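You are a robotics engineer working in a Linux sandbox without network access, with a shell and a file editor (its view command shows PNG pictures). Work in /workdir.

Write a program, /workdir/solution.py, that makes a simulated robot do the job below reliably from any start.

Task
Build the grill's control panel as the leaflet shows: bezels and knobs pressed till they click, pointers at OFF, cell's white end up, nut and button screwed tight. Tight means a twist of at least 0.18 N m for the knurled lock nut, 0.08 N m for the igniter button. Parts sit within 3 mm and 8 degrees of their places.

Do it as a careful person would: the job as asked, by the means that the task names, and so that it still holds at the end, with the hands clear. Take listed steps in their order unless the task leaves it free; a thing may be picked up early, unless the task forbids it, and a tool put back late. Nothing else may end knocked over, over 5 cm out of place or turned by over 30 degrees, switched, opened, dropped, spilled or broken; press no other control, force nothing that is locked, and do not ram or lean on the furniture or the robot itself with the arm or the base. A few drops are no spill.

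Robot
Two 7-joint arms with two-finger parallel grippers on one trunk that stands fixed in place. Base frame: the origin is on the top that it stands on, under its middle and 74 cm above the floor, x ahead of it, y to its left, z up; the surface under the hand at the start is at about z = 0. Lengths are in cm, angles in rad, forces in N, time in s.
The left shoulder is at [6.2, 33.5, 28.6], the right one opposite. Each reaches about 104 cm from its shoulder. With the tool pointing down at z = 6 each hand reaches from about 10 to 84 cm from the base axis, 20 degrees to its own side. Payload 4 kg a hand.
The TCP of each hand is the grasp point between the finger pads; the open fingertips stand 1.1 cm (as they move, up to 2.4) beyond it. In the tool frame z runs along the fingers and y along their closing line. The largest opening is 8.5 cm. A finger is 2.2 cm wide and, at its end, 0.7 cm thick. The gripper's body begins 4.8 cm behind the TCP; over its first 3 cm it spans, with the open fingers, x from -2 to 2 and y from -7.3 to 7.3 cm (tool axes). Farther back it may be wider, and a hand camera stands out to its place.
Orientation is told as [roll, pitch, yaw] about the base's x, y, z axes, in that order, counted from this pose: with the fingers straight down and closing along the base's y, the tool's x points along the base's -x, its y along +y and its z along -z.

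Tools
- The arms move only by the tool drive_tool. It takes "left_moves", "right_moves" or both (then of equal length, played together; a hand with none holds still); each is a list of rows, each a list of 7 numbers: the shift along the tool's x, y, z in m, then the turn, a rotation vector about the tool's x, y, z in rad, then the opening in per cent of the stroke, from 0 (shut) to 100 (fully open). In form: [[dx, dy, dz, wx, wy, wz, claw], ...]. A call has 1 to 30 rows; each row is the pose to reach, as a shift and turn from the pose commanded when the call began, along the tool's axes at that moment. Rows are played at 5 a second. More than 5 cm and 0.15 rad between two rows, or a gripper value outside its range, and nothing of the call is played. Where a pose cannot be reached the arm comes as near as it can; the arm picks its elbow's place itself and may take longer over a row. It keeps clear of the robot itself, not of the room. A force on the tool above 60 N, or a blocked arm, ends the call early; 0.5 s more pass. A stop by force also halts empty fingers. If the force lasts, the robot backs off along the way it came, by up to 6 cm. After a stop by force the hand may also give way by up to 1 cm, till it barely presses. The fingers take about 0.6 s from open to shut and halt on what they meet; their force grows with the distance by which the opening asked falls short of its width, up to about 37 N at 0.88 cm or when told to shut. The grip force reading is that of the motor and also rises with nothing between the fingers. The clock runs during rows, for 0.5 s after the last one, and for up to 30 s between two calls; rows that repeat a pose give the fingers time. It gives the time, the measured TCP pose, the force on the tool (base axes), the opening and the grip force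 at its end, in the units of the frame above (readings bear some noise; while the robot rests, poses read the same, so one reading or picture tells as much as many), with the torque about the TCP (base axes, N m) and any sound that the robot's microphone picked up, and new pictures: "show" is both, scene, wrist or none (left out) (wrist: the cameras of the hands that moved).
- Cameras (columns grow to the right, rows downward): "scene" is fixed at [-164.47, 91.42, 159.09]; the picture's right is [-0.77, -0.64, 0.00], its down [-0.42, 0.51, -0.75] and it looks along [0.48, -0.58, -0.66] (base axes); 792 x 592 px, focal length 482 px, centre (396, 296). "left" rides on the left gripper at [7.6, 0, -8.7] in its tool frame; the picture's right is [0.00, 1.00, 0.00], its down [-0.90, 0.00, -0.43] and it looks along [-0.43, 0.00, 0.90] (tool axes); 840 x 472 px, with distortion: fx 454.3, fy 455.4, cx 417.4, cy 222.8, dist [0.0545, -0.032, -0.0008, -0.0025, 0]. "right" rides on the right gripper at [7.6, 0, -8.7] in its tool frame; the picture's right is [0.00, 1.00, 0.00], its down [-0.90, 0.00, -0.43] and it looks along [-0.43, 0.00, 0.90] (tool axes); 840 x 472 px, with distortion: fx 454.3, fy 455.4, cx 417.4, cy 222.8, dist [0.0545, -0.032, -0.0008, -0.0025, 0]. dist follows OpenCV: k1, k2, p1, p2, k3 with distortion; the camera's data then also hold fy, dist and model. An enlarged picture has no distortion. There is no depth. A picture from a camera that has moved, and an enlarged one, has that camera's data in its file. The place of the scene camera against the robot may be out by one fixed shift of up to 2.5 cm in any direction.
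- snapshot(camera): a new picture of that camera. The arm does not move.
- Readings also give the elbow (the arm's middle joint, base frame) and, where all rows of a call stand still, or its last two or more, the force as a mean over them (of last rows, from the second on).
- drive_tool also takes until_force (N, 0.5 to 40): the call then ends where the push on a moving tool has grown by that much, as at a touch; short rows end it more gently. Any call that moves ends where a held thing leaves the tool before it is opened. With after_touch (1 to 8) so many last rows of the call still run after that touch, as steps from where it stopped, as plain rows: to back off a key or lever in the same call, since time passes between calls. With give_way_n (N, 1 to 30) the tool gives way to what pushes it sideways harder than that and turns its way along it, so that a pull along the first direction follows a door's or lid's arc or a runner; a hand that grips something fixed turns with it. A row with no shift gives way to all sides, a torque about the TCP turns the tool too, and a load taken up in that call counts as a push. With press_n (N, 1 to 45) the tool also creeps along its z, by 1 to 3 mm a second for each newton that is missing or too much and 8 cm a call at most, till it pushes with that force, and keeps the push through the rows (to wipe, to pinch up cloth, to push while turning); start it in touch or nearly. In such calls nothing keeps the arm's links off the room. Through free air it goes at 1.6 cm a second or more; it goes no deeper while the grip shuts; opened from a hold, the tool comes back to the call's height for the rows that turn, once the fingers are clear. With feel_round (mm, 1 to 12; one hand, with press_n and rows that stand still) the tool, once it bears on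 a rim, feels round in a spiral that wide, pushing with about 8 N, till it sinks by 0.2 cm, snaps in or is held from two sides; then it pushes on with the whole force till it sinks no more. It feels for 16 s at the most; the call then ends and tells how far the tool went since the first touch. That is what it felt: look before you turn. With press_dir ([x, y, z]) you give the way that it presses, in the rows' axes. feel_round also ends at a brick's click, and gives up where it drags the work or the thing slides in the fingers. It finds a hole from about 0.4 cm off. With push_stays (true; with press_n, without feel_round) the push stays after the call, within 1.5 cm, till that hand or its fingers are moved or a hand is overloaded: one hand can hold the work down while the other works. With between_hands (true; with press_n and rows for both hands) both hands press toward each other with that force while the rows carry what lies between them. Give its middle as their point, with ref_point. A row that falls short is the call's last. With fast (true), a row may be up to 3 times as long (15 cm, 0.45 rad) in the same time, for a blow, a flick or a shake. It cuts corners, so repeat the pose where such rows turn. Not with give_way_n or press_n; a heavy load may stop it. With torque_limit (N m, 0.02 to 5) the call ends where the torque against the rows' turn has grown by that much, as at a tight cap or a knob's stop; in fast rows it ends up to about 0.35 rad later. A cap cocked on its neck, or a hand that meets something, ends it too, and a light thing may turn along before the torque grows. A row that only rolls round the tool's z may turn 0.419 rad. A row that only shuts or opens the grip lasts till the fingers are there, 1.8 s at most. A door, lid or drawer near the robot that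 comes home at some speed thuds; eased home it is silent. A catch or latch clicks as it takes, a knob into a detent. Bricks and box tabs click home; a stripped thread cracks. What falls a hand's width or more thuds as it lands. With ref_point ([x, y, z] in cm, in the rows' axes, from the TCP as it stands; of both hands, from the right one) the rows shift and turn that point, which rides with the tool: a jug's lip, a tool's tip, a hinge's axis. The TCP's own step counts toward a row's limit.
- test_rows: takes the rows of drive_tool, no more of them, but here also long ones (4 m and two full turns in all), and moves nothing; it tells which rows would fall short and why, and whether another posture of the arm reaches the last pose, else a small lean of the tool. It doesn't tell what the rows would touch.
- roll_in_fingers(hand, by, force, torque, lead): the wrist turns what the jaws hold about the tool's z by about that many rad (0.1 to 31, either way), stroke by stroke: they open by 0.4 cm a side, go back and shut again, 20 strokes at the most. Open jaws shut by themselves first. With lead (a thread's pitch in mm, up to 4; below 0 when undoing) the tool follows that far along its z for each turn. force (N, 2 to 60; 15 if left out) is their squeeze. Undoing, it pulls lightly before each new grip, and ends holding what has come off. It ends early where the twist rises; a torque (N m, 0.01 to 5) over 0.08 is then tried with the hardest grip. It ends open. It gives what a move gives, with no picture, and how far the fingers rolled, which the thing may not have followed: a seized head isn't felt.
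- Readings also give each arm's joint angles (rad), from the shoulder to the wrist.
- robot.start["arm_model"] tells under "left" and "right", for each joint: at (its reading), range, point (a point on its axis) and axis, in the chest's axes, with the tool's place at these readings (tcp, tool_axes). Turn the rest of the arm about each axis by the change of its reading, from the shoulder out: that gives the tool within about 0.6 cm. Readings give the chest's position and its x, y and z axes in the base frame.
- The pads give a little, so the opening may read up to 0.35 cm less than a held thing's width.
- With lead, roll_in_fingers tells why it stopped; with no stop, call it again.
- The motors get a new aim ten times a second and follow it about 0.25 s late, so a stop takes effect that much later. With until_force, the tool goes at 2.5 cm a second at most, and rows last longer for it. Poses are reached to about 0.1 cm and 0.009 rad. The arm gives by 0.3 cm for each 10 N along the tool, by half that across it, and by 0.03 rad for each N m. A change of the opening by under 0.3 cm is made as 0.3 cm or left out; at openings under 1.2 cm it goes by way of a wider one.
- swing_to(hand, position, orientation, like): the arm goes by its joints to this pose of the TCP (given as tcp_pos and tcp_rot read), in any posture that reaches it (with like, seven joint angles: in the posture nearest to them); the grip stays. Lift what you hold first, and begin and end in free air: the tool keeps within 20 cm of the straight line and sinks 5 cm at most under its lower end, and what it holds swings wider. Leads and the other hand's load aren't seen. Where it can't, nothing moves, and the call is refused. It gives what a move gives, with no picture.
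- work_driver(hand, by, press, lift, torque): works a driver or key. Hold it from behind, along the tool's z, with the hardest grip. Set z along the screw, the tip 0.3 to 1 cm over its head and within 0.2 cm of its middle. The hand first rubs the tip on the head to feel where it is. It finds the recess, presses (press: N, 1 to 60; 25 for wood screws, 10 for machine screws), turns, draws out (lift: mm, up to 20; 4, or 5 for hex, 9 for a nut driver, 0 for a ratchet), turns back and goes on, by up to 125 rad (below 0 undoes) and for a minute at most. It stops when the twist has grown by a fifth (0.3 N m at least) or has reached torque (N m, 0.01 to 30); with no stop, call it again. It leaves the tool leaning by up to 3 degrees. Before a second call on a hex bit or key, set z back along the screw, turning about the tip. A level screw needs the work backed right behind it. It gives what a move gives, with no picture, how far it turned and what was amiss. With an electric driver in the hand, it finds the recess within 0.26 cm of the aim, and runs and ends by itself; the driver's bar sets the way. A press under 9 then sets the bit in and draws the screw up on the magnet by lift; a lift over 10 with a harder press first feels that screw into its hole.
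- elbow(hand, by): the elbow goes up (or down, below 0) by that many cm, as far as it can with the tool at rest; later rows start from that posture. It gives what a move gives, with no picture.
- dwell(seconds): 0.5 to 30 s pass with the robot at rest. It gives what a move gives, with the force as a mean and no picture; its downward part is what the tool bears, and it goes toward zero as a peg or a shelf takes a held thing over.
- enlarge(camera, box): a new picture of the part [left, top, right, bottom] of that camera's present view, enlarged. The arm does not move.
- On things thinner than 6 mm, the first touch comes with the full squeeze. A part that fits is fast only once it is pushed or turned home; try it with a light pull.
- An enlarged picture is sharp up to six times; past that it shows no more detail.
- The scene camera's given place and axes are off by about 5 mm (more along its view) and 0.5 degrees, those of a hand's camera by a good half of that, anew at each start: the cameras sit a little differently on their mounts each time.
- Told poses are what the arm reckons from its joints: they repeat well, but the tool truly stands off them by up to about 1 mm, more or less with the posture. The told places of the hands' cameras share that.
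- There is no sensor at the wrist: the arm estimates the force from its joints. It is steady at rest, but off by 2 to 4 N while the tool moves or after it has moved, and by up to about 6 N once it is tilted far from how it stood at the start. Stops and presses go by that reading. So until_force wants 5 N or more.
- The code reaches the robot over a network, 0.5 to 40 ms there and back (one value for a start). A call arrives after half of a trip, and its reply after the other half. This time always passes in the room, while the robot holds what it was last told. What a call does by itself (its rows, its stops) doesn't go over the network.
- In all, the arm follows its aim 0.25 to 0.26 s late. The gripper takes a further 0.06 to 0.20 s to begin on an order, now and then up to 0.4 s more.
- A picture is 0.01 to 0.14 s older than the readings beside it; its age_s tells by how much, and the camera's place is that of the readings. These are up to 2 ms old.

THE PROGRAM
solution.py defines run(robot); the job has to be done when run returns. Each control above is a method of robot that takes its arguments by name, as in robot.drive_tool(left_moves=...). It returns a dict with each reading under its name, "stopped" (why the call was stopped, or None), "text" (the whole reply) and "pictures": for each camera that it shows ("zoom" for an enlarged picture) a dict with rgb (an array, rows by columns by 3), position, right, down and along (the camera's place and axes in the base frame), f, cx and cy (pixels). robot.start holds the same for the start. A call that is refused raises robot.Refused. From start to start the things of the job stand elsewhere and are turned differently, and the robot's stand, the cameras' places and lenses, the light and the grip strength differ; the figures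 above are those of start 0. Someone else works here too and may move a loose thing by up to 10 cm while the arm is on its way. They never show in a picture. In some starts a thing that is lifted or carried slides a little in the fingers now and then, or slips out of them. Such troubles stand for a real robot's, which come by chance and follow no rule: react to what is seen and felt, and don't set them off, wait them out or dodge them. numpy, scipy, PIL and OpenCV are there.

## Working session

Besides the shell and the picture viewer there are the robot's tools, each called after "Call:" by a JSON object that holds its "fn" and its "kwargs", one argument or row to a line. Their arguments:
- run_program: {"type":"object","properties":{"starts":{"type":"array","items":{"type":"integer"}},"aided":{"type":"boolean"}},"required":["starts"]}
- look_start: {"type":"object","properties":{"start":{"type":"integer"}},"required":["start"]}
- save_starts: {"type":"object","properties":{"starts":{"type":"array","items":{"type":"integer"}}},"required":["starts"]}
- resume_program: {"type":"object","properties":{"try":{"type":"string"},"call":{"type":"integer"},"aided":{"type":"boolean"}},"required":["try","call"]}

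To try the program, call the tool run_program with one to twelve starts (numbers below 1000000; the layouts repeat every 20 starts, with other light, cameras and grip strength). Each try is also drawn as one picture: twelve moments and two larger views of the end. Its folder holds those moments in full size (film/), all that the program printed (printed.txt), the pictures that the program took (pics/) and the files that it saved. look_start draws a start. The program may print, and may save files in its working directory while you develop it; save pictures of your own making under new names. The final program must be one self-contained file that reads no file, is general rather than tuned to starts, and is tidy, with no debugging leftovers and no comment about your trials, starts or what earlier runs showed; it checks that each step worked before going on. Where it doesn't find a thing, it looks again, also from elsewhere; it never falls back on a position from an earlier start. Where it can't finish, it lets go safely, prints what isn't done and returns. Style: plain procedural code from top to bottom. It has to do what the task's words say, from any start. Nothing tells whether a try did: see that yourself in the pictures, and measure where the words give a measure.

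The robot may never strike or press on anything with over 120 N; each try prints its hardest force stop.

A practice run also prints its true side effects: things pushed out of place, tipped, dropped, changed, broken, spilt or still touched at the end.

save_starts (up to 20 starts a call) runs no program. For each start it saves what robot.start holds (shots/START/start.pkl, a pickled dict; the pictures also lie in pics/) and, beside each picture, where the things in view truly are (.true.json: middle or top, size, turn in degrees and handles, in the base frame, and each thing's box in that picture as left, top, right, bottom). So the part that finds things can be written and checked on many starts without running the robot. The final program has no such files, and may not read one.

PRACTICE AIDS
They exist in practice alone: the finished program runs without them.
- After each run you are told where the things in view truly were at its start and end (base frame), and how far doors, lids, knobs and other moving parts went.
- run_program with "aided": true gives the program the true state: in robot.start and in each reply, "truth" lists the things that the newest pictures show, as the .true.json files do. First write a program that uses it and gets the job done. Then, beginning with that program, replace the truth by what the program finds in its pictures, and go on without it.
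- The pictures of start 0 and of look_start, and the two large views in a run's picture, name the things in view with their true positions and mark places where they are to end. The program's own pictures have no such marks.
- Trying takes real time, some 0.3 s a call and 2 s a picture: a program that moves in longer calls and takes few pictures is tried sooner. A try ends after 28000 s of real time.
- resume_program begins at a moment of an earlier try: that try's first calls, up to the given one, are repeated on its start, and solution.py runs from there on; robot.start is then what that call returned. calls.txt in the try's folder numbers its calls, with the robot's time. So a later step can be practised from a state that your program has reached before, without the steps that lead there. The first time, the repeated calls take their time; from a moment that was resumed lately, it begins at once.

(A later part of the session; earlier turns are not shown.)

```bash
cd /workdir && cat src/g_work.py
```

```text
# ---------------------------------------------------------------- planning a grasp

YAWS = np.arange(24) * TAU / 24
PITCHES = (0, 0.3, -0.3, 0.5, -0.5, 0.75, -0.75)
HOVER = 9.0


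def backed(pose, by):
    return np.array([*(pose[:3] - by * tool_axes(pose)[:, 2]), *pose[3:]])


def grasp_pose(place, grip, yaw, pitch):
    width, height, x = grip
    tip = spread(np.array([[x, 0, height + 1.1 * abs(math.sin(pitch))]]), place)[0]
    tip[:2] -= math.sin(pitch) * heading(yaw)
    return backed(np.array([*tip, yaw, pitch]), fingertip(width))


def as_load(thing, width, where):
    """A thing in the hand, from its frame in the tool's.

    The pitch holds it upright but for the tilt that is left; then at is its foot, and turn its yaw against the tool's."""
    upright = math.atan2(where[0, 2], -where[2, 2])
    pitch = upright if -0.8 < upright < 1.2 else float(np.clip(upright, -0.65, 1.15))
    axes, tilt = tool_axes([0, 0, 0, 0, pitch]), abs(upright - pitch)
    x, y, _ = axes @ where[:3, 0]
    at = where[:3, 3] - axes[2] * BULK[thing['kind']][0][3] * math.sin(tilt)
    return dict(thing=thing, width=width, frame=where, at=at, pitch=pitch, tilt=tilt, turn=math.atan2(y, x))


def load_of(thing, grip, yaw, pitch):
    pose = grasp_pose(thing['place'], grip, yaw, pitch)
    return as_load(thing, grip[0], np.linalg.inv(tool_frame(pose)) @ frame_of(thing))


def holding_pose(load, point, yaw):
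    """The pose at which the load stands upright on this point."""
    pose = np.array([*point[:3], yaw, load['pitch']], float)
    pose[:3] -= tool_axes(pose) @ load['at']
    return pose


def seat_poses(hand, load, seat):
    """The poses that hold the load in its seat, each with its cost, best first."""
    kind = load['thing']['kind']
    place, posts, above = seat_place(hand, kind, seat), obstacles(load['thing']), PARTS[kind]['entry'] + 4
    yaws = place[3] + (np.array(PARTS[kind]['keyed']) - load['turn'] if 'keyed' in PARTS[kind] else YAWS)
    poses = [holding_pose(load, place, yaw) for yaw in yaws]
    costs = [awkwardness(hand, [pose, raised(pose, above)], load['width'] + 0.9, posts) for pose in poses]
    return [(costs[k], poses[k]) for k in np.argsort(costs) if costs[k] < math.inf]


def ways_round(kind):
    """The tool's yaws against a part at which it can be taken for building in."""
    return np.array(PARTS[kind].get('faces', YAWS))


def seat_costs(kind, seat):
    """For each hand, what the seat costs with the part held each way round."""
    turns = ways_round(kind)
    loads = [load_of(dict(kind=kind, place=np.zeros(4)), PARTS[kind]['grip'], turn, 0) for turn in turns]
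    return {hand: np.resize([min([cost for cost, _ in seat_poses(hand, load, seat)] + [60.0])
                             for load in (loads if 'keyed' in PARTS[kind] else loads[:1])], len(turns)) for hand in SIDE}


def grasp_cost(hand, pose, width, posts):
    return awkwardness(hand, [pose, backed(pose, HOVER)], width + 1.6, posts)


def spare_poses(hand, load):
    """Poses that set the load on free bench from where it is easily built in, each with its cost, best first."""
    thing, at_seat = load['thing'], world['seat costs']
    spots, posts, grip = world['bare'][world['bare'][:, 0] > 8][::3], obstacles(thing), PARTS[thing['kind']]['grip']
    avoided = np.vstack([posts] + [(*spot, 7, 3) for _, spot in world['false']])
    aside = cdist(spots, avoided[:, :2]) - avoided[:, 3]
    costs = 8 * ramp((aside - 0.4 * np.minimum(avoided[:, 2], 22)).min(1), 7, 1) + np.where(aside.min(1) < 4, math.inf, 0)
    costs += 0.05 * np.linalg.norm(spots - thing['place'][:2], axis=1)
    stretch = {arm: 0.4 * np.maximum(np.abs(np.linalg.norm(spots - shoulder(arm)[:2], axis=1) - 43) - 12, 0) for arm in SIDE}
    order = costs + stretch[hand] + np.min([stretch[arm] + at_seat[arm].min() for arm in SIDE], 0)
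    options = []
    for _ in range(14):
        k = order.argmin()
        order[np.linalg.norm(spots - spots[k], axis=1) < 4] = math.inf
        again = {arm: np.array([grasp_cost(arm, grasp_pose([*spots[k], 0, 0], grip, yaw, 0), grip[0], posts) for yaw in YAWS])
                 for arm in SIDE}
        for yaw in YAWS:
            pose = holding_pose(load, [*spots[k], 0], yaw)
            index = np.round((yaw + load['turn'] + ways_round(thing['kind'])) / YAWS[1]).astype(int) % len(YAWS)
            later = min((again[arm][index] + at_seat[arm]).min() for arm in SIDE) - min(at_seat[arm].min() for arm in SIDE)
            options.append((costs[k] + grasp_cost(hand, pose, load['width'], posts) + min(later, 30), pose))
    return sorted((option for option in options if option[0] < math.inf), key=lambda option: option[0])


def grips_on(thing):
    """The ways to close on a thing: a grip, the tool's yaw and pitch, and a cost that is 0 where it can be built in so."""
    part, turn = PARTS[thing['kind']], thing['place'][3]
    if 'lie' in thing:
        # A fallen part comes first; the hand takes it from one end, by two upright faces if it can, and swings it up.
        lie, tipped = thing['lie'], abs(thing['lie'][2, 2]) < 0.96
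        x, _, z = out_of(lie, np.array([[0, 0, part['grip'][1] + 1]]))[0]
        grips = [((width, z - 1, x), -52) for axis, width in part.get('sides', {}).items() if tipped and abs(lie[1, axis]) > 0.97]
        ways = itertools.product(grips + [(part.get('handle', part['grip']), -50)], (turn, turn + math.pi) if tipped else YAWS,
                                 (*PITCHES, -0.6, 0.95, 1.1))
        loads = [(grip, yaw, pitch, extra, load_of(thing, grip, yaw, pitch)) for (grip, extra), yaw, pitch in ways]
        return [(grip, yaw, pitch, extra + abs(pitch) + 2 * abs(load['pitch']) + 12 * load['tilt'])
                for grip, yaw, pitch, extra, load in loads if load['tilt'] < 1.45]
    grips = [(part['grip'], turn + ways_round(thing['kind']), 0)] + ([(part['handle'], YAWS, 2)] if 'handle' in part else [])
    return [(grip, yaw, pitch, extra + 3 * abs(pitch)) for grip, yaws, extra in grips for pitch in PITCHES for yaw in yaws]


def grasp_options(kind):
    """Ways to take a part of this kind, best first. In a relay it is only moved to where it is easier to take."""
    at_seat, options = world['seat costs'], []
    for thing, hand in itertools.product(loose(kind), SIDE):
        posts = obstacles(thing)
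        for (grip, yaw, pitch, extra), seat_cost in zip(grips_on(thing), itertools.cycle(at_seat[hand])):
            pose = grasp_pose(thing['place'], grip, yaw, pitch)
            cost = grasp_cost(hand, pose, grip[0], posts) + 0.3 * (hand != world['working']) + 3 * thing['failures']
            cost += 4 * sum(hand == other and np.abs(pose - tried).max() < 0.6 for other, tried in world['tried'])
            option = dict(thing=thing, hand=hand, grip=grip, yaw=yaw, pitch=pitch)
            if not extra:
                options.append(dict(option, cost=cost + seat_cost, relay=False))
            if kind != 'panel':
                cost += min(at_seat[arm].min() for arm in SIDE) + 5 + 6 * thing['relays'] + extra
                options.append(dict(option, cost=cost, relay=True))
    return sorted((option for option in options if option['cost'] < math.inf), key=lambda option: option['cost'])


def choose(robot, kind, seat):
    """The best way to take a part that the arm can follow from the grasp to the seat."""
    world['seat costs'] = seat_costs(kind, seat)
    for option in grasp_options(kind)[:80]:
        thing, hand, grip, yaw, pitch = (option[name] for name in ('thing', 'hand', 'grip', 'yaw', 'pitch'))
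        pose, load = wound(hand, grasp_pose(thing['place'], grip, yaw, pitch)), load_of(thing, grip, yaw, pitch)
        hover = backed(pose, HOVER)
        use(robot, hand, hover)
        way = route(hand, here(hand), hover, grip[0] + 1.6) + [pose, hover]
        if in_reach(robot, hand, way, grip[0] + 1.6):
            ends = spare_poses(hand, load) if option['relay'] else seat_poses(hand, load, seat)
            ends.sort(key=lambda end: end[0] + 0.3 * abs(twist(hand, end[1]) - twist(hand, pose)))
            for _, end in ends[:6]:
                end = wound(hand, end)
                if in_reach(robot, hand, way + route(hand, hover, raised(end, PARTS[kind]['entry'] + 4), grip[0], load) + [end], grip[0]):
                    log('choose', kind, seat, hand, 'at', thing['place'], 'yaw', yaw, 'pitch', pitch, 'w', grip[0], 'cost', option['cost'], 'relay' if option['relay'] else '', 'end', end)  # dev
                    return dict(option, end=end)
    return None


# ---------------------------------------------------------------- taking and putting down

def holds(hand, load):
    return abs(reading(hand, 'opening') - load['width']) < min(0.4, 0.5 * load['width'])


def carry(robot, hand, load, goal):
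    """True if the hand gets to the goal with its load."""
    return holds(hand, load) and travel(robot, hand, goal, 0, load) and holds(hand, load)


def stand_still(robot, hand, opening, rows=2, **options):
    """Works the fingers, or presses, where the hand is."""
    world['opening'][hand] = opening
    return note(robot.drive_tool(**{hand + '_moves': [[0, 0, 0, 0, 0, 0, claw(opening)]] * rows}, **options))


def let_go(robot, hand, width):
    stand_still(robot, hand, width + 0.9)
    move(robot, hand, [backed(here(hand), HOVER)], width + 0.9)


def forget(thing):
    world['things'] = [other for other in world['things'] if other is not thing]


def seek(robot, hand, thing, near):
    """Looks for a part that has gone from near this place: first from above it, then from all round."""
    forget(thing)
    move(robot, hand, [raised(here(hand), 3), raised(here(hand), max(3, 26 - here(hand)[2]))], reading(hand, 'opening'))
    stand_still(robot, hand, FULL_OPENING)
    view = look(robot, hand)
    save('dropped_' + thing['kind'], view, kind=thing['kind'], things=[dict(t) for t in world['things']]); log('  truth', [(t['centre'], t['yaw'], t['tilt']) for t in world['now'].get('truth', []) if t['name'] == NAMES[thing['kind']]])  # dev
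    list_things(candidates([view], [thing['kind']], (*near[:2], 0), 18), SURE)
    look_again(robot, thing['kind'], near)


def sight(robot, hand, thing):
    """Measures a loose thing in a fresh picture. False if it is not there as it was thought to be."""
    view, kind, before = look(robot, hand), thing['kind'], thing['place']
    if 'lie' in thing:
        share, where = fit_shape([view], kind, frame_of(thing), frame(before[:3], np.eye(3)),
                                 trials(0.4, 0.4, 0.1, 0, 0, 0.1), (0.3, 0.3, 0.1, 0.03, 0.03, 0.1))
        save('sight_fallen', view, kind=kind, thing=dict(thing), where=where); log('  sight fallen', share, (where - frame_of(thing))[:3, 3], [(t['centre'], t['yaw'], t['tilt']) for t in world['now'].get('truth', []) if t['name'] == NAMES[kind] and math.dist(t['centre'][:2], before[:2]) < 6])  # dev
        thing.update(as_fallen(kind, where))
        place = thing['place'] if share > 0.27 else None
    else:
        place = measure(view, kind, before, kind in world['lost'] or thing['relays'] or thing['failures'])
        save('sight_' + kind, view, kind=kind, guess=before, place=place)  # dev
        log('  sight', kind, place, np.array(view.get('last', (0, 0))[:2]), place is not None and versus_truth(kind, place, True))  # dev
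    if place is None:
        world['false'].append((kind, before[:2]))
        seek(robot, hand, thing, before)
        return False
    thing['place'] = place
    turn_counts = 'keyed' in PARTS[kind] or 'lie' in thing
    return np.linalg.norm(place[:2] - before[:2]) < 1.5 and abs(wrap(place[3] - before[3])) * turn_counts < 0.3


def view_across(hand, place):
    """A pose from which the camera takes in the whole panel."""
    poses = [raised(grasp_pose(place, (0, 0, ROW_X), place[3] + side, 0), 21) for side in (0, math.pi)]
    return min(poses, key=lambda pose: awkwardness(hand, [pose], FULL_OPENING, obstacles()))


def take(robot, plan):
    """Grips the thing after a last look at it, and lifts it. Gives the load, or None."""
    thing, hand, grip, yaw, pitch = (plan[name] for name in ('thing', 'hand', 'grip', 'yaw', 'pitch'))
    opening, planned, large = grip[0] + 1.6, thing['place'], thing['kind'] == 'panel'
    pose = grasp_pose(planned, grip, yaw, pitch)
    world['tried'].append((hand, pose))
    if not travel(robot, hand, view_across(hand, planned) if large else backed(pose, HOVER), FULL_OPENING if large else opening):
        return None
    if not sight(robot, hand, thing):
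        return None
    yaw += wrap(thing['place'][3] - planned[3]) * ('faces' in PARTS[thing['kind']] or 'lie' in thing)
    pose = wound(hand, grasp_pose(thing['place'], grip, yaw, pitch))
    if large and not travel(robot, hand, backed(pose, HOVER), opening):
        return None
    pose[3] = here(hand)[3] + wrap(pose[3] - here(hand)[3])
    move(robot, hand, [backed(pose, HOVER - 1)], opening)
    if move(robot, hand, [pose], opening, step=0.8, until_force=8) and settle(robot, hand, pose, opening):
        stand_still(robot, hand, 0)
        gripped = tool_frame(pose) @ frame(into(tool_frame(pose), here(hand)[:3]) * [1, 0, 1], np.eye(3))
        load = as_load(thing, grip[0], np.linalg.inv(gripped) @ frame_of(thing))
        log('  grip', reading(hand, 'opening'), reading(hand, 'grip_force'), here(hand) - pose, reading(hand, 'wrist_force'))  # dev
        if holds(hand, load):
            world['tried'].pop()
            move(robot, hand, [raised(pose, 1 + 2 * abs(pitch)), raised(backed(pose, HOVER + 4 * large), 2 * abs(pitch))], 0, step=2.5)
            return dict(load, taken=pose)
    log('  NO GRIP', here(hand) - pose, versus_truth(thing['kind'], thing['place']))  # dev
    thing['failures'] += 1
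    let_go(robot, hand, opening - 0.9)
    if 'lie' in thing:
        world['false'].append((thing['kind'], thing['place'][:2]))
        seek(robot, hand, thing, thing['place'])
    return None


def as_held(view, load):
    """The load as the picture shows it to sit in the fingers; as it was gripped, if the picture leaves doubt."""
    kind, tool = load['thing']['kind'], tool_frame(view['tool'])
    where, pads = tool @ load['frame'], tool @ frame([0, 0, fingertip(load['width']) - 1], np.eye(3))
    edges, slides = visible_edges(view, kind, where), trials(0.7, 0, 0.7, 0, 0.3, 0) + [0, 0, 0.4, 0, 0, 0]
    share, found = fit_edges([view], [edges], where, pads, trials(0.2, 0, 0, 0, 0, 0), (0.3, 0.1, 0.05, 0.02, 0.005, 0.01))
    _, slid = fit_edges([view], [edges], where, pads, slides, (2, 0.1, 2, 0.02, 1, 0.01))
    rival, slid = fit_edges([view], [visible_edges(view, kind, slid)], slid, pads, np.zeros((1, 6)), (1, 0.1, 1, 0.02, 0.5, 0.01))
    view['last'] = (share, rival, into(tool, slid[:3, 3]) - load['at'], as_load(load['thing'], 0, np.linalg.inv(tool) @ slid)['pitch'] - load['pitch'])  # dev
    if rival > share + 0.1:
        share, found = rival, slid
    turn = pointer_turn(view, found) if kind == 'knob' else 0.0
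    held = as_load(load['thing'], load['width'], np.linalg.inv(tool) @ found @ place_frame([0, 0, 0, turn or 0.0]))
    t = [true_place(t, kind) for t in world['now'].get('truth', []) if t['name'] == NAMES[kind]]  # dev
    if t: t = min(t, key=lambda q: np.linalg.norm(q[0][:3] - view['tool'][:3])); t = ('truly', into(tool, t[0][:3]) - load['at'], wrap(t[0][3] - view['tool'][3] - load['turn']), 'tilt', t[1])  # dev
    log('  held', held['at'] - load['at'], held['pitch'] - load['pitch'], wrap(held['turn'] - load['turn']), np.array(view['last'][:2]), *t)  # dev
    save('held_' + kind, view, kind=kind, load={k: v for k, v in load.items() if k != 'thing'}, jig=world['jig'])  # dev
    return held if share > 0.33 else load


def put_down(robot, hand, load, end):
    """Stands the load on the bench at the planned pose. False if it does not get there."""
    thing, point = load['thing'], end[:3] + tool_axes(end) @ load['at']
    if not carry(robot, hand, load, raised(end, HOVER + 4 * (thing['kind'] == 'panel'))):
        return False
    held = as_held(look(robot, hand), load)
    pose = holding_pose(held, point, here(hand)[3])
    move(robot, hand, [[*pose[:2], here(hand)[2], *pose[3:]]], 0)
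    move(robot, hand, [raised(pose, 1)], 0, step=1.5, until_force=10)
    if holds(hand, load):
        move(robot, hand, [raised(pose, -0.5)], 0, step=0.2, until_force=6)
    log('  put down', here(hand) - pose)  # dev
    if not holds(hand, load) or here(hand)[2] > pose[2] + 1.0:
        world['false'].append((None, point[:2]))
        return False
    thing['place'] = np.array([*point[:2], 0, pose[3] + held['turn']])
    thing.pop('lie', None)
    let_go(robot, hand, load['width'])
    return True


def set_aside(robot, hand, load, end):
    """Empties the hand: at the planned pose, or else on other free bench. Looks for a load that has slipped out."""
    thing = load['thing']
    for attempt in range(4):
        if not holds(hand, load):
            log('  DROPPED', thing['kind'], here(hand))  # dev
            seek(robot, hand, thing, here(hand))
            return
        if attempt:
            spare = [pose for _, pose in spare_poses(hand, load) if thing['kind'] != 'panel']
            end = next((pose for pose in spare[:12] if in_reach(robot, hand, route(hand, here(hand), pose, 0, load), 0)), load['taken'])
        if put_down(robot, hand, load, end):
            return
    move(robot, hand, [raised(here(hand), 1 - here(hand)[2])], 0, step=0.5, until_force=6)
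    let_go(robot, hand, load['width'])
    raise Unfinished('a ' + thing['kind'] + ' could not be set down')


# ---------------------------------------------------------------- building in

TIGHT = {'nut': 0.26, 'button': 0.14}
CLICKED = ('bezel', 'knob')


def lower_in(robot, hand, load, place, yaw):
    """Lowers the load into its seat, feeling for it if it stands on the rim. Gives it as it is held once down, or None."""
    def stands_proud():
        return here(hand)[2] - holding_pose(load, place, yaw)[2] > part['rest']

    part, pose = PARTS[load['thing']['kind']], holding_pose(load, place, yaw)
    above = raised(pose, part['entry'] + 0.5)
    move(robot, hand, [[*pose[:2], here(hand)[2], *pose[3:]]], 0)
    if not (move(robot, hand, [above], 0, step=1.0, until_force=10) and settle(robot, hand, above, 0) and holds(hand, load)):
        log('  NOT ABOVE', here(hand) - above)  # dev
        return None
    move(robot, hand, [raised(pose, -0.3)], 0, step=0.25, until_force=6)
    log('  lowered', here(hand) - pose, reading(hand, 'wrist_force'))  # dev
    for options in ({}, {'feel_round': 4}):
        if stands_proud() and holds(hand, load):
            stand_still(robot, hand, 0, rows=8, press_n=10, **options)
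            log('  pressed', options, here(hand) - pose, reading(hand, 'wrist_force'), (world['now']['stopped'] or '')[28:90])  # dev
        if stands_proud() and holds(hand, load):
            load = as_held(look(robot, hand), load)
    return load if holds(hand, load) and not stands_proud() and abs(load['pitch']) < 0.06 else None


def screw_tight(robot, hand, load, place):
    """Screws on the nut or the button from a grip on the neck's axis. True if it ran down its thread and is tight."""
    kind, foot = load['thing']['kind'], here(hand)[:3] + tool_axes(here(hand)) @ load['at']
    stand_still(robot, hand, load['width'] + 0.9)
    settle(robot, hand, grasp_pose([*place[:2], foot[2], 0], PARTS[kind]['grip'], here(hand)[3], 0), load['width'] + 0.9)
    for _ in range(2):
        stand_still(robot, hand, 0)
        stand_still(robot, hand, 0, rows=6, press_n=6)
        rolled, stopped = 0.0, None
        while not stopped and rolled < 60:
            reply = note(robot.roll_in_fingers(hand=hand, by=20, lead=2, torque=TIGHT[kind]))
            rolled, stopped = rolled + max(reply['fingers rolled'], 1), reply['stopped']
            log('  rolled', reply['fingers rolled'], reply['stopped'], here(hand))  # dev
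        if rolled > 10:
            return 'twist' in (stopped or '')
        note(robot.roll_in_fingers(hand=hand, by=-rolled - 1, lead=-2))
    return False


def click_home(robot, hand, load, clicks):
    """Presses a bezel or knob till one more click than these is heard: first in the grip, then on its top."""
    kind, pose = load['thing']['kind'], here(hand)
    for force in (14, 22):
        if world['clicks'] == clicks:
            stand_still(robot, hand, 0, rows=6, press_n=force)
            log('  press', force, here(hand) - pose)  # dev
    if world['clicks'] == clicks:
        top, opening = (3.2, 0) if kind == 'knob' else (1.3, 4.4)
        top = pose[2] + (tool_axes(pose) @ load['at'])[2] + top + fingertip(opening)
        stand_still(robot, hand, load['width'] + 0.9)
        move(robot, hand, [[*pose[:2], top + 2.5, pose[3], 0]], load['width'] + 0.9, step=5)
        settle(robot, hand, np.array([*pose[:2], top + 1.5, pose[3], 0]), world['opening'][hand])
        stand_still(robot, hand, opening)
        move(robot, hand, [[*pose[:2], top - 0.8, pose[3], 0]], opening, step=0.25, until_force=6)
        log('  on top', here(hand)[2] - top)  # dev
        for force in (30, 38, 45):
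            if world['clicks'] == clicks:
                stand_still(robot, hand, opening, rows=8, press_n=force)
                log('  press top', force, here(hand)[2] - top)  # dev
        for _ in range(2):
            move(robot, hand, [[*pose[:2], top + 3, pose[3], 0]], opening, step=5)
    return world['clicks'] > clicks


def seen_seated(robot, hand, thing, place):
    """Whether a picture, from here or from the side, shows the part in its seat."""
    start = here(hand)
    for aside in (0, 4, -3):
        if aside:
            pose = raised(start, 5) + [*aside * heading(start[3]), 0, 0, 0]
            if not in_reach(robot, hand, [pose], FULL_OPENING) or gaps(hand_balls(FULL_OPENING), pose, obstacles()).min() < 1:
                continue
            move(robot, hand, [pose], FULL_OPENING)
        view = look(robot, hand)
        share, found = fit_place(view, thing['kind'], place, 0.3, thing)
        miss = np.abs(found - place)
        save('built_' + thing['kind'], view, kind=thing['kind'], place=place, things=[dict(t) for t in world['things']]); log('  seated', thing['kind'], share, found - place, versus_truth(thing['kind'], place, True))  # dev
        if share > PARTS[thing['kind']]['share'] and miss[:2].max() < 0.35 and abs(wrap(miss[3])) < 0.12:
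            return True
    return False


def build_in(robot, hand, load, seat, end):
    """Carries the load to its seat and makes it fast there. False if it is still in the hand, or lost."""
    thing, kind, clicks = load['thing'], load['thing']['kind'], world['clicks']
    part, place = PARTS[kind], seat_place(hand, kind, seat)
    if not carry(robot, hand, load, raised(end, part['entry'] + 4)):
        return False
    held, yaw = as_held(look(robot, hand), load), here(hand)[3]
    if abs(held['pitch']) > 0.035 or np.abs(held['at'] - load['at']).max() > 0.55:
        log('  SLID')  # dev
        return False
    if 'keyed' in part:
        turn = min(part['keyed'], key=lambda turn: abs(wrap(place[3] + turn - held['turn'] - yaw)))
        place, yaw = place + [0, 0, 0, turn], yaw + wrap(place[3] + turn - held['turn'] - yaw)
    fastened = kind in TIGHT or kind in CLICKED
    held = lower_in(robot, hand, held, place, yaw)
    if not held and (holds(hand, load) or fastened):
        move(robot, hand, [raised(here(hand), 3), raised(here(hand), HOVER)], 0, step=1.5)
        return False
    fast = not fastened or (screw_tight(robot, hand, held, place) if kind in TIGHT else click_home(robot, hand, held, clicks))
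    let_go(robot, hand, max(load['width'], reading(hand, 'opening') - 0.9))
    if not fast:
        raise Unfinished('a ' + kind + ' is in its seat but not fast')
    thing['place'], thing['built'] = place, seen_seated(robot, hand, thing, place)
    if fastened and not thing['built']:
        print('A', kind, 'is fast, but the pictures do not confirm how it sits.')
        thing['built'] = True
    return thing['built']


def fill(robot, kind, seat):
    """Builds one part of this kind into this seat."""
    searches = 0
    for _ in range(12):
        if not loose(kind):
            if searches == 2:
                break
            searches += 1
            look_again(robot, kind)
        plan = choose(robot, kind, seat)
        if plan is None:
            log('  NO PLAN', [t['place'].round(1).tolist() for t in loose(kind)])  # dev
            world['false'] = [(kind, thing['place'][:2]) for thing in loose(kind)]
            for thing in loose(kind):
                forget(thing)
            continue
        load = take(robot, plan)
        if load and not plan['relay'] and build_in(robot, plan['hand'], load, seat, plan['end']):
            return
        if load:
            plan['thing']['relays' if plan['relay'] else 'failures'] += 1
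            set_aside(robot, plan['hand'], load, plan['end'] if plan['relay'] else load['taken'])
    raise Unfinished('no ' + kind + ' could be found and built in')


def run(robot):
    world.update(now={}, clicks=0, wood={}, jig={}, working=None, things=[], posts=np.zeros((0, 4)), false=[], tried=[], lost={},
                 mount={hand: np.zeros(6) for hand in SIDE}, opening={hand: FULL_OPENING for hand in SIDE})
    note(robot.start)
    world['shoulders'] = {hand: np.array(robot.start['arm_model'][hand]['point'][0]) * [1, 1, 0] + robot.start['chest position']
                          for hand in SIDE}
    steps = [(kind, seat) for kind, part in PARTS.items() for seat in part['seats']]
    try:
        survey(robot)
        while steps:
            fill(robot, *steps[0])
            steps.pop(0)
    except (Unfinished, robot.Refused) as why:
        print('Stopped:', why)
        print('Not done:', ', '.join(kind for kind, _ in steps))
    except Exception: import traceback; log(traceback.format_exc()); print('CRASH')  # dev
    if world['working']:
        park(robot, world['working'])
    log('END', len(steps), 'left')  # dev
```

```bash
cd /workdir && cat src/b_motion.py src/c_parts.py
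```

```text
# ---------------------------------------------------------------- the arms

def wrap(angle):
    return (angle + math.pi) % TAU - math.pi


def turned(yaw=0.0, pitch=0.0, roll=0.0):
    return Rotation.from_euler('xyz', [roll, pitch, yaw]).as_matrix()


def tool_axes(pose):
    return turned(*pose[3:]) * [-1.0, 1.0, -1.0]


def frame(origin, axes):
    """Origins and axes as 4 by 4 matrices."""
    matrix = np.zeros((*np.shape(axes)[:-2], 4, 4))
    matrix[..., :3, :3], matrix[..., :3, 3], matrix[..., 3, 3] = axes, origin, 1
    return matrix


def place_frame(place):
    return frame(place[:3], turned(place[3]))


def tool_frame(pose):
    return frame(pose[:3], tool_axes(pose))


def out_of(matrix, points):
    return points @ np.swapaxes(matrix[..., :3, :3], -1, -2) + matrix[..., None, :3, 3]


def into(matrix, points):
    return (points - matrix[:3, 3]) @ matrix[:3, :3]


def heading(yaw):
    return np.array([math.cos(yaw), math.sin(yaw)])


def fingertip(opening):
    """How far the fingertips stand beyond the TCP."""
    return math.sqrt(5.71 ** 2 - (opening / 2 - 0.49) ** 2) - 3.2


def claw(opening):
    return float(min(100, 100 * opening / FULL_OPENING))


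def shoulder(hand):
    return np.array(world['shoulders'][hand])


def wrist(hand, pose):
    """The wrist's place, counted from the shoulder."""
    lean = WRIST * math.sin(pose[4]) * heading(pose[3])
    return np.array([pose[0] + lean[0], pose[1] + lean[1], pose[2] + WRIST * math.cos(pose[4])]) - shoulder(hand)


def azimuth(hand, pose):
    x, y, _ = wrist(hand, pose)
    return math.atan2(y, x)


def twist(hand, pose):
    """The tool's yaw against the arm; the last joint ends near 0 and near a full turn."""
    return (pose[3] - azimuth(hand, pose)) % TAU


def wound(hand, pose):
    """The same pose, its yaw counted so that the last joint stays within its range."""
    return np.array([*pose[:3], azimuth(hand, pose) + twist(hand, pose), pose[4]], float)


def note(reply):
    world['now'].update(reply)
    sounds = [line for line in reply['text'].splitlines() if line.startswith('heard')]
    world['clicks'] += any('snap' in sound or 'click' in sound for sound in sounds)
    if sounds: log(*sounds)  # dev
    return reply


def reading(hand, name):
    return world['now'][hand + '_' + name]


def measured(hand):
    """The tool's (x, y, z, yaw, pitch, roll), its yaw counted as the wrist is wound."""
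    roll, pitch, yaw = reading(hand, 'tcp_rot')
    pose = np.array([*reading(hand, 'tcp_pos'), yaw, pitch, roll], float)
    joints = reading(hand, 'joint angles')
    about = azimuth(hand, pose) + math.pi - SIDE[hand] * (joints[6] + joints[4] * math.cos(joints[5]))
    pose[3] = about + wrap(yaw - about)
    return pose


def here(hand):
    return measured(hand)[:5]


def raised(pose, by):
    return np.array(pose, float) + [0, 0, by, 0, 0]


def rows_to(hand, poses, opening):
    now = measured(hand)
    axes, rows, turn = tool_axes(now), [], np.zeros(3)
    for pose in np.array(poses, float):
        short = Rotation.from_matrix(axes.T @ tool_axes(pose)).as_rotvec()
        turns = [short * (1 + k * TAU / (np.linalg.norm(short) + 1e-9)) for k in (-1, 0, 1)]
        turn = turns[np.argmin(np.linalg.norm(turns - turn, axis=1))]
        rows.append([*(axes.T @ (pose[:3] - now[:3]) / 100).tolist(), *turn.tolist(), claw(opening)])
    return {hand + '_moves': rows}


def in_steps(start, poses, step):
    steps = []
    for end in np.array(poses, float):
        change = end - start
        count = math.ceil(max(np.linalg.norm(change[:3]) / step, np.linalg.norm(change[3:]) / 0.12, 1e-6))
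        steps += [start + change * k / count for k in range(1, count + 1)]
        start = end
    return steps


def move(robot, hand, poses, opening, step=3.5, **options):
    """Goes through the poses in straight lines; False if something stopped the hand."""
    world['opening'][hand] = opening
    steps = in_steps(here(hand), poses, step)
    while steps:
        count = min(24, len(steps))
        reply = note(robot.drive_tool(**rows_to(hand, steps[:count], opening), **options))
        if reply['stopped']:
            if options.get('until_force') != 6 or 'as was asked' not in reply['stopped']: log('  STOP', hand, reply['stopped'][:90], here(hand), steps[count - 1])  # dev
            return False
        steps = in_steps(here(hand), steps[count:], 1.3 * step) if steps[count:] else []
    return True


def settle(robot, hand, pose, opening):
    """Takes out what is left between the measured pose and the wanted one."""
    for _ in range(3):
        miss = measured(hand) - [*pose, 0.0]
        if np.abs(miss[:3]).max() < 0.035 and np.abs(wrap(miss[3:])).max() < 0.003:
            break
        move(robot, hand, [pose], opening)
    return np.linalg.norm(here(hand)[:3] - pose[:3]) < 0.3 and np.abs(wrap(here(hand)[3:] - pose[3:])).max() < 0.025


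def natural_joints(hand, pose):
    """The posture with the elbow straight above the line from shoulder to wrist."""
    reach = wrist(hand, pose)
    length = np.linalg.norm(reach)
    bend = math.acos(np.clip((length ** 2 - UPPER_ARM ** 2 - FOREARM ** 2) / (2 * UPPER_ARM * FOREARM), -1, 1))
    lean = math.acos(reach[2] / length) - math.atan2(FOREARM * math.sin(bend), UPPER_ARM + FOREARM * math.cos(bend))
    return [-SIDE[hand] * azimuth(hand, pose), lean, 0.0, bend, 0.0, math.pi - lean - bend,
            SIDE[hand] * (math.pi - twist(hand, pose))]


def swing(robot, hand, pose):
    try:
        note(robot.swing_to(hand=hand, position=[float(v) for v in pose[:3]],
                            orientation=[0.0, float(pose[4]), float(wrap(pose[3]))],
                            like=[float(v) for v in natural_joints(hand, pose)]))
    except robot.Refused as why:
        log('swing refused', hand, np.array(pose), why)  # dev
        return False
    return np.linalg.norm(here(hand)[:3] - pose[:3]) < 1.0


def arc(hand, start, end, z):
    """Poses at height z from one pose to another: nearly straight, but round the shoulder."""
    a, b = wrist(hand, start)[:2], wrist(hand, end)[:2]
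    least = min(26.0, np.linalg.norm(a), np.linalg.norm(b))
    count = math.ceil(max(np.linalg.norm(b - a) / 9, abs(end[3] - start[3]) / 0.9, 1))
    poses = []
    for t in np.linspace(0, 1, count + 1):
        yaw, pitch = start[3:] + t * (end[3:] - start[3:])
        turn = azimuth(hand, start) + t * (azimuth(hand, end) - azimuth(hand, start))
        place = shoulder(hand)[:2] + max(least, np.linalg.norm(a + t * (b - a))) * heading(turn)
        poses.append(np.array([*(place - WRIST * math.sin(pitch) * heading(yaw)), z, yaw, pitch]))
    return poses


# ---------------------------------------------------------------- the things
# Each thing is described in its own frame: z up from its foot, x toward the far side once it is built in.
# The jig and the panel have their origin on the igniter's axis.
# A point of an outline is (x, y, z) and the edge's direction there.

def ring(radius, z, count=12, x=0.0, y=0.0):
    a = np.arange(count) * TAU / count
    return np.column_stack([x + radius * np.cos(a), y + radius * np.sin(a), z + 0 * a, -np.sin(a), np.cos(a), 0 * a])


def stroke(start, end, count=8):
    start, along = np.array(start, float), np.subtract(end, start)
    return np.hstack([start + np.linspace(0, 1, count)[:, None] * along, np.tile(along / np.linalg.norm(along), (count, 1))])


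def oblong(half_x, half_y, z, count=8):
    a, b = 0.8 * half_x, 0.8 * half_y
    return np.vstack([stroke((s * half_x, -b, z), (s * half_x, b, z), count) for s in (-1, 1)]
                     + [stroke((-a, s * half_y, z), (a, s * half_y, z), count) for s in (-1, 1)])


def joined(*outlines):
    return np.vstack(outlines)


def solid(colour, bottom, top, size, top_size=None, at=(0, 0, 0), axes=np.eye(3)):
    """A round piece where the size is a radius, a block where it is two half widths; without a colour, a hollow."""
    return colour, bottom, top, np.atleast_1d(size), np.atleast_1d(top_size or size), np.array(at), axes


def material(shape, points):
    """For each point the number of the piece that it lies in, or 0."""
    found = np.zeros(points.shape[:-1], int)
    for number, (colour, bottom, top, size, top_size, at, axes) in enumerate(shape, 1):
        local = (points - at) @ axes
        up = (local[..., 2:] - bottom) / (top - bottom)
        across = np.abs(local[..., :2]) if len(size) == 2 else np.linalg.norm(local[..., :2], axis=-1, keepdims=True)
        found[((up > 0) & (up < 1) & (across < size + up * (top_size - size))).all(-1)] = number if colour else 0
    return found


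def edges_of(shape, eye):
    """The edges of a shape, hidden ones included, with the sides of its round pieces as they show from the eye."""
    edges = []
    for _, bottom, top, size, top_size, at, axes in shape:
        if len(size) == 2:
            corners = np.array([(-1, -1), (-1, 1), (1, 1), (1, -1)])
            lines = [((*size * a, z), (*size * b, z)) for a, b in zip(corners, np.roll(corners, 1, 0)) for z in (bottom, top)]
            rings = []
        else:
            x, y, z = (eye - at) @ axes
            graze = math.acos(np.clip((size + (top_size - size) * (z - bottom) / (top - bottom))[0] / math.hypot(x, y), -1, 1))
            corners, lines = [heading(math.atan2(y, x) + side * graze) for side in (-1, 1)], []
            rings = [ring(radius, z, int(8 + 16 * radius)) for radius, z in ((size[0], bottom), (top_size[0], top))]
        lines += [((*size * corner, bottom), (*top_size * corner, top)) for corner in corners]
        piece = joined(*rings, *[stroke(a, b, int(2 + min(math.dist(a, b) / 0.3, 70)))[1:-1] for a, b in lines])
        edges.append(np.hstack([piece[:, :3] @ axes.T + at, piece[:, 3:] @ axes.T]))
    return np.vstack(edges)


def filling(shape):
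    """Points that fill the shape of a small part."""
    points = np.moveaxis(np.mgrid[-3:4:0.35, -2.8:3:0.35, 0.15:7.5:0.35], 0, -1).reshape(-1, 3)
    return points[material(shape, points) > 0]


ROW_X = 2.9
ROW_Y = (18.5, 8.5, -8.5, -18.5)
ROW = [(ROW_X, y) for y in ROW_Y]

# A thing is known by its marks: a colour, where it shows, and the share of those points that is enough.
# The first list does not depend on how the thing is turned, the second does.
MARKS = {
    'hole': ([('dark', ring(0.2, 3.2, 6), 1), ('undark', ring(0.75, 3.2), 1), ('grey', ring(0.75, 3.2), 0.8)], []),
    'jig': ([('orange', joined(ring(1.7, 2.6), ring(2.3, 2.6)), 0.5), ('plain', ring(0.6, 1.8), 0.6),
             ('grey', ring(3.0, 3.2, 24), 0.2)],
            [('orange', oblong(1.65, 2.27, 2.6, 4), 0.9), ('grey', stroke((ROW_X, -7, 3.2), (ROW_X, 7, 3.2)), 1),
             ('plain', stroke((ROW_X + 2, -7, 2), (ROW_X + 2, 7, 2)), 0.7),
             ('dark', joined(*[ring(0.15, 3.2, 4, ROW_X, y) for y in ROW_Y[1:3]]), 1)]),
    'panel': ([('grey', ring(1.6, 1.5), 1), ('plain', ring(0.5, 1.4), 1), ('grey', ring(2.3, 1.5), 1)],
              [('plain', joined(*[ring(1.1, 1.4, 8, ROW_X, y) for y in ROW_Y[1:3]]), 1),
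               ('grey', joined(*[ring(2.1, 1.5, 8, ROW_X, y) for y in ROW_Y[1:3]]), 1),
               ('grey', stroke((ROW_X, -5, 1.5), (ROW_X, 5, 1.5)), 1)]),
    'valve': ([('brass', ring(1.05, 3.2), 0.7), ('pale', ring(0.6, 4.0), 0.7),
               ('brass', stroke((0, 0, 5.2), (0, 0, 6.3), 3), 0.9)],
              [('brass', stroke((1.7, 0, 2.4), (3.3, 0, 2.4), 5), 1),
               ('wood', joined(*[stroke((2.2, y, 2.4), (3.4, y, 2.4), 3) for y in (-1.1, 1.1)]), 0.8)]),
    'module': ([('black', ring(0.4, 7.4, 6), 1), ('grey', ring(1.25, 4.8), 1), ('plain', ring(3.6, 2.4), 0.6)],
               [('grey', oblong(1.15, 1.75, 4.8, 4), 1), ('plain', oblong(1.8, 2.4, 4.8, 4), 0.9)]),
    'nut': ([('grey', ring(1.38, 0.9), 1), ('plain', ring(0.45, 0.5, 6), 1), ('plain', ring(2.2, 0.5), 1)], []),
    'cell': ([('white', ring(0.4, 5.0, 6), 1), ('green', stroke((0, 0, 0.3), (0, 0, 2), 4), 0.6),
              ('plain', ring(1.3, 5.0), 0.7)], []),
    'button': ([('red', ring(0.6, 2.5, 6), 1), ('dark', ring(1.3, 1.7), 0.8), ('plain', ring(2.2, 1.0), 0.8)], []),
    'bezel': ([('grey', ring(1.5, 0.6), 1), ('plain', ring(0.5, 0.3, 6), 1), ('plain', ring(3.4, 0.6), 1),
               ('grey', ring(2.15, 0.7), 1)], []),
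    'knob': ([('pale', joined(ring(0.3, 3.2, 6), ring(1.5, 3.2)), 0.65), ('orange', ring(1.3, 3.2, 32), 0.035),
              ('plain', ring(3.0, 2.0), 0.8)],
             [('orange', stroke((0.8, 0, 3.2), (1.6, 0, 3.2), 4), 0.9)]),
}

# However a part has fallen, it shows a patch of this colour and radius, and its shape fits with this score.
FALLEN = {'valve': ('brass', 0.8, 0.32), 'module': ('grey', 1.1, 0.46), 'nut': ('grey', 1.38, 0.45),
          'cell': ('green', 0.35, 0.45), 'button': ('grey', 1.1, 0.45), 'bezel': ('grey', 2.0, 0.31),
          'knob': ('grey', 1.3, 0.39)}

# The shapes by whose edges things are measured.
SHAPES = {
    'jig': [solid('grey', 1.2, 3.2, (1.0, 20.6), at=(ROW_X, 0, 0)), solid('orange', 1.2, 2.6, (1.85, 2.5)),
            solid(None, 1.2, 2.6, (1.45, 2.05))] + [solid(None, 1.9, 3.2, 0.45, at=(x, y, 0)) for x, y in ROW],
    'panel': [solid('grey', 1.2, 1.5, (5.5, 24.4), at=(ROW_X, 0, 0)), solid('grey', 1.2, 3.3, (0.15, 24.4), at=(8.25, 0, 0)),
              solid(None, 1.2, 1.5, 1.17)] + [solid(None, 1.2, 1.5, 1.65, at=(x, y, 0)) for x, y in ROW],
    'valve': [solid('brass', 0, 1.2, (0.15, 1.08), at=(x, 0, 0)) for x in (-1.17, 1.17)]
             + [solid('brass', 1.2, 3.36, (1.32, 1.08)), solid('pale', 3.36, 4.11, 0.76), solid('brass', 4.11, 6.4, 0.39)]
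             + [solid('brass', *piece, at=(0, 0, 2.27), axes=turned(0, TAU / 4))
                for piece in ((1.32, 2.65, 0.44), (2.65, 3.25, 0.49), (3.25, 3.75, 0.49, 0.19))],
    'module': [solid('grey', 0, 4.73, (1.39, 2.0)), solid('grey', 4.73, 7.36, 1.05), solid(None, 2.8, 7.36, 0.81)],
    'nut': [solid('grey', 0, 0.97, 1.67), solid(None, 0, 0.97, 1.11)],
    'cell': [solid('green', 0, 3.64, 0.69), solid('white', 3.64, 4.83, 0.69), solid('white', 4.83, 5.0, 0.23)],
    'button': [solid('grey', 0, 1.7, 1.4), solid('grey', 1.7, 1.95, 1.4, 1.23), solid('red', 1.95, 2.33, 0.93),
               solid(None, 0, 1.5, 1.12)],
    'bezel': [solid('grey', 0, 0.33, 1.6), solid('grey', 0.33, 1.28, 2.86, 2.57), solid(None, 0.7, 1.28, 2.15, 2.5),
              solid(None, 0, 0.7, 1.09)],
    'knob': [solid('grey', 0, 0.87, 2.24, 2.2), solid('dark', 0.87, 2.41, 2.2), solid('grey', 2.41, 3.14, 2.08, 1.84)],
}

# The room that a thing takes, as upright posts (x, y, top, radius).
BULK = {
    'jig': [(ROW_X, y, top, radius) for top, radius in ((1.2, 5.3), (3.2, 1.0)) for y in np.arange(-20.0, 20.1)]
           + [(x, y, 6.0, 1.25) for x in np.arange(-0.4, 6.3, 1.1) for y in (-22.9, 22.9)]
           + [(ROW_X, y, 7.3, 0.3) for y in (-22.9, 22.9)] + [(0, y, 2.6, 2.0) for y in (-0.7, 0.7)],
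    'panel': [(ROW_X, y, 1.5, 5.5) for y in np.arange(-20.0, 20.1, 2)] + [(8.25, y, 3.3, 0.2) for y in np.arange(-24.0, 24.1)],
    'valve': [(0, 0, 3.4, 1.6), (0, 0, 6.4, 0.5), (2.8, 0, 2.9, 1.0)],
    'module': [(0, -0.7, 4.8, 1.7), (0, 0.7, 4.8, 1.7), (0, 0, 7.4, 1.05)],
    'nut': [(0, 0, 1.0, 1.7)],
    'cell': [(0, 0, 5.0, 0.7)],
    'button': [(0, 0, 2.5, 1.45)],
    'bezel': [(0, 0, 1.3, 2.9)],
    'knob': [(0, 0, 3.2, 2.25)],
}

# The parts in the leaflet's order.
#   seats: where they go, in the jig's frame       share: how many of its edges show at least where it stands upright
#   entry: the height over the seat at which it can first touch       rest: how high it may stay after a light push
#   grip: width, height of the fingertips, x       faces: the tool's yaws against the part, if it has flat faces
#   handle: a round place to take it by when it is only moved aside       sides: its width between faces, by axis
#   keyed: the turns at which it fits, if it is not the same all round
QUARTERS = (TAU / 4, 3 * TAU / 4)
FLAT = ('nut', 'bezel')
PARTS = {
    'valve': dict(seats=ROW, z=2.0, share=0.41, entry=1.4, rest=0.25, grip=(2.2, 1.55, 0), faces=(0, math.pi),
                  handle=(0.75, 4.6, 0), sides={1: 2.2}, keyed=(0,)),
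    'module': dict(seats=[(0, 0)], z=1.2, share=0.56, entry=2.1, rest=0.3, grip=(2.8, 2.6, 0), faces=QUARTERS,
                   handle=(2.05, 5.4, 0), sides={0: 2.8, 1: 4.0}, keyed=(0, math.pi)),
    'panel': dict(seats=[(0, 0)], z=4.8, share=0.42, entry=3.9, rest=0.3, grip=(0.3, 1.75, 8.25), faces=QUARTERS, keyed=(0,)),
    'nut': dict(seats=[(0, 0)], z=6.3, share=0.5, entry=2.3, rest=1.1, grip=(3.35, 0.22, 0)),
    'cell': dict(seats=[(0, 0)], z=4.0, share=0.53, entry=4.6, rest=1.4, grip=(1.4, 3.8, 0), handle=(1.4, 3.0, 0)),
    'button': dict(seats=[(0, 0)], z=7.65, share=0.45, entry=1.4, rest=0.85, grip=(2.85, 0.4, 0)),
    'bezel': dict(seats=ROW, z=5.92, share=0.3, entry=2.5, rest=0.3, grip=(5.7, 0.5, 0)),
    'knob': dict(seats=ROW, z=6.8, share=0.38, entry=1.6, rest=0.45, grip=(4.5, 1.2, 0), keyed=(0,)),
}
```

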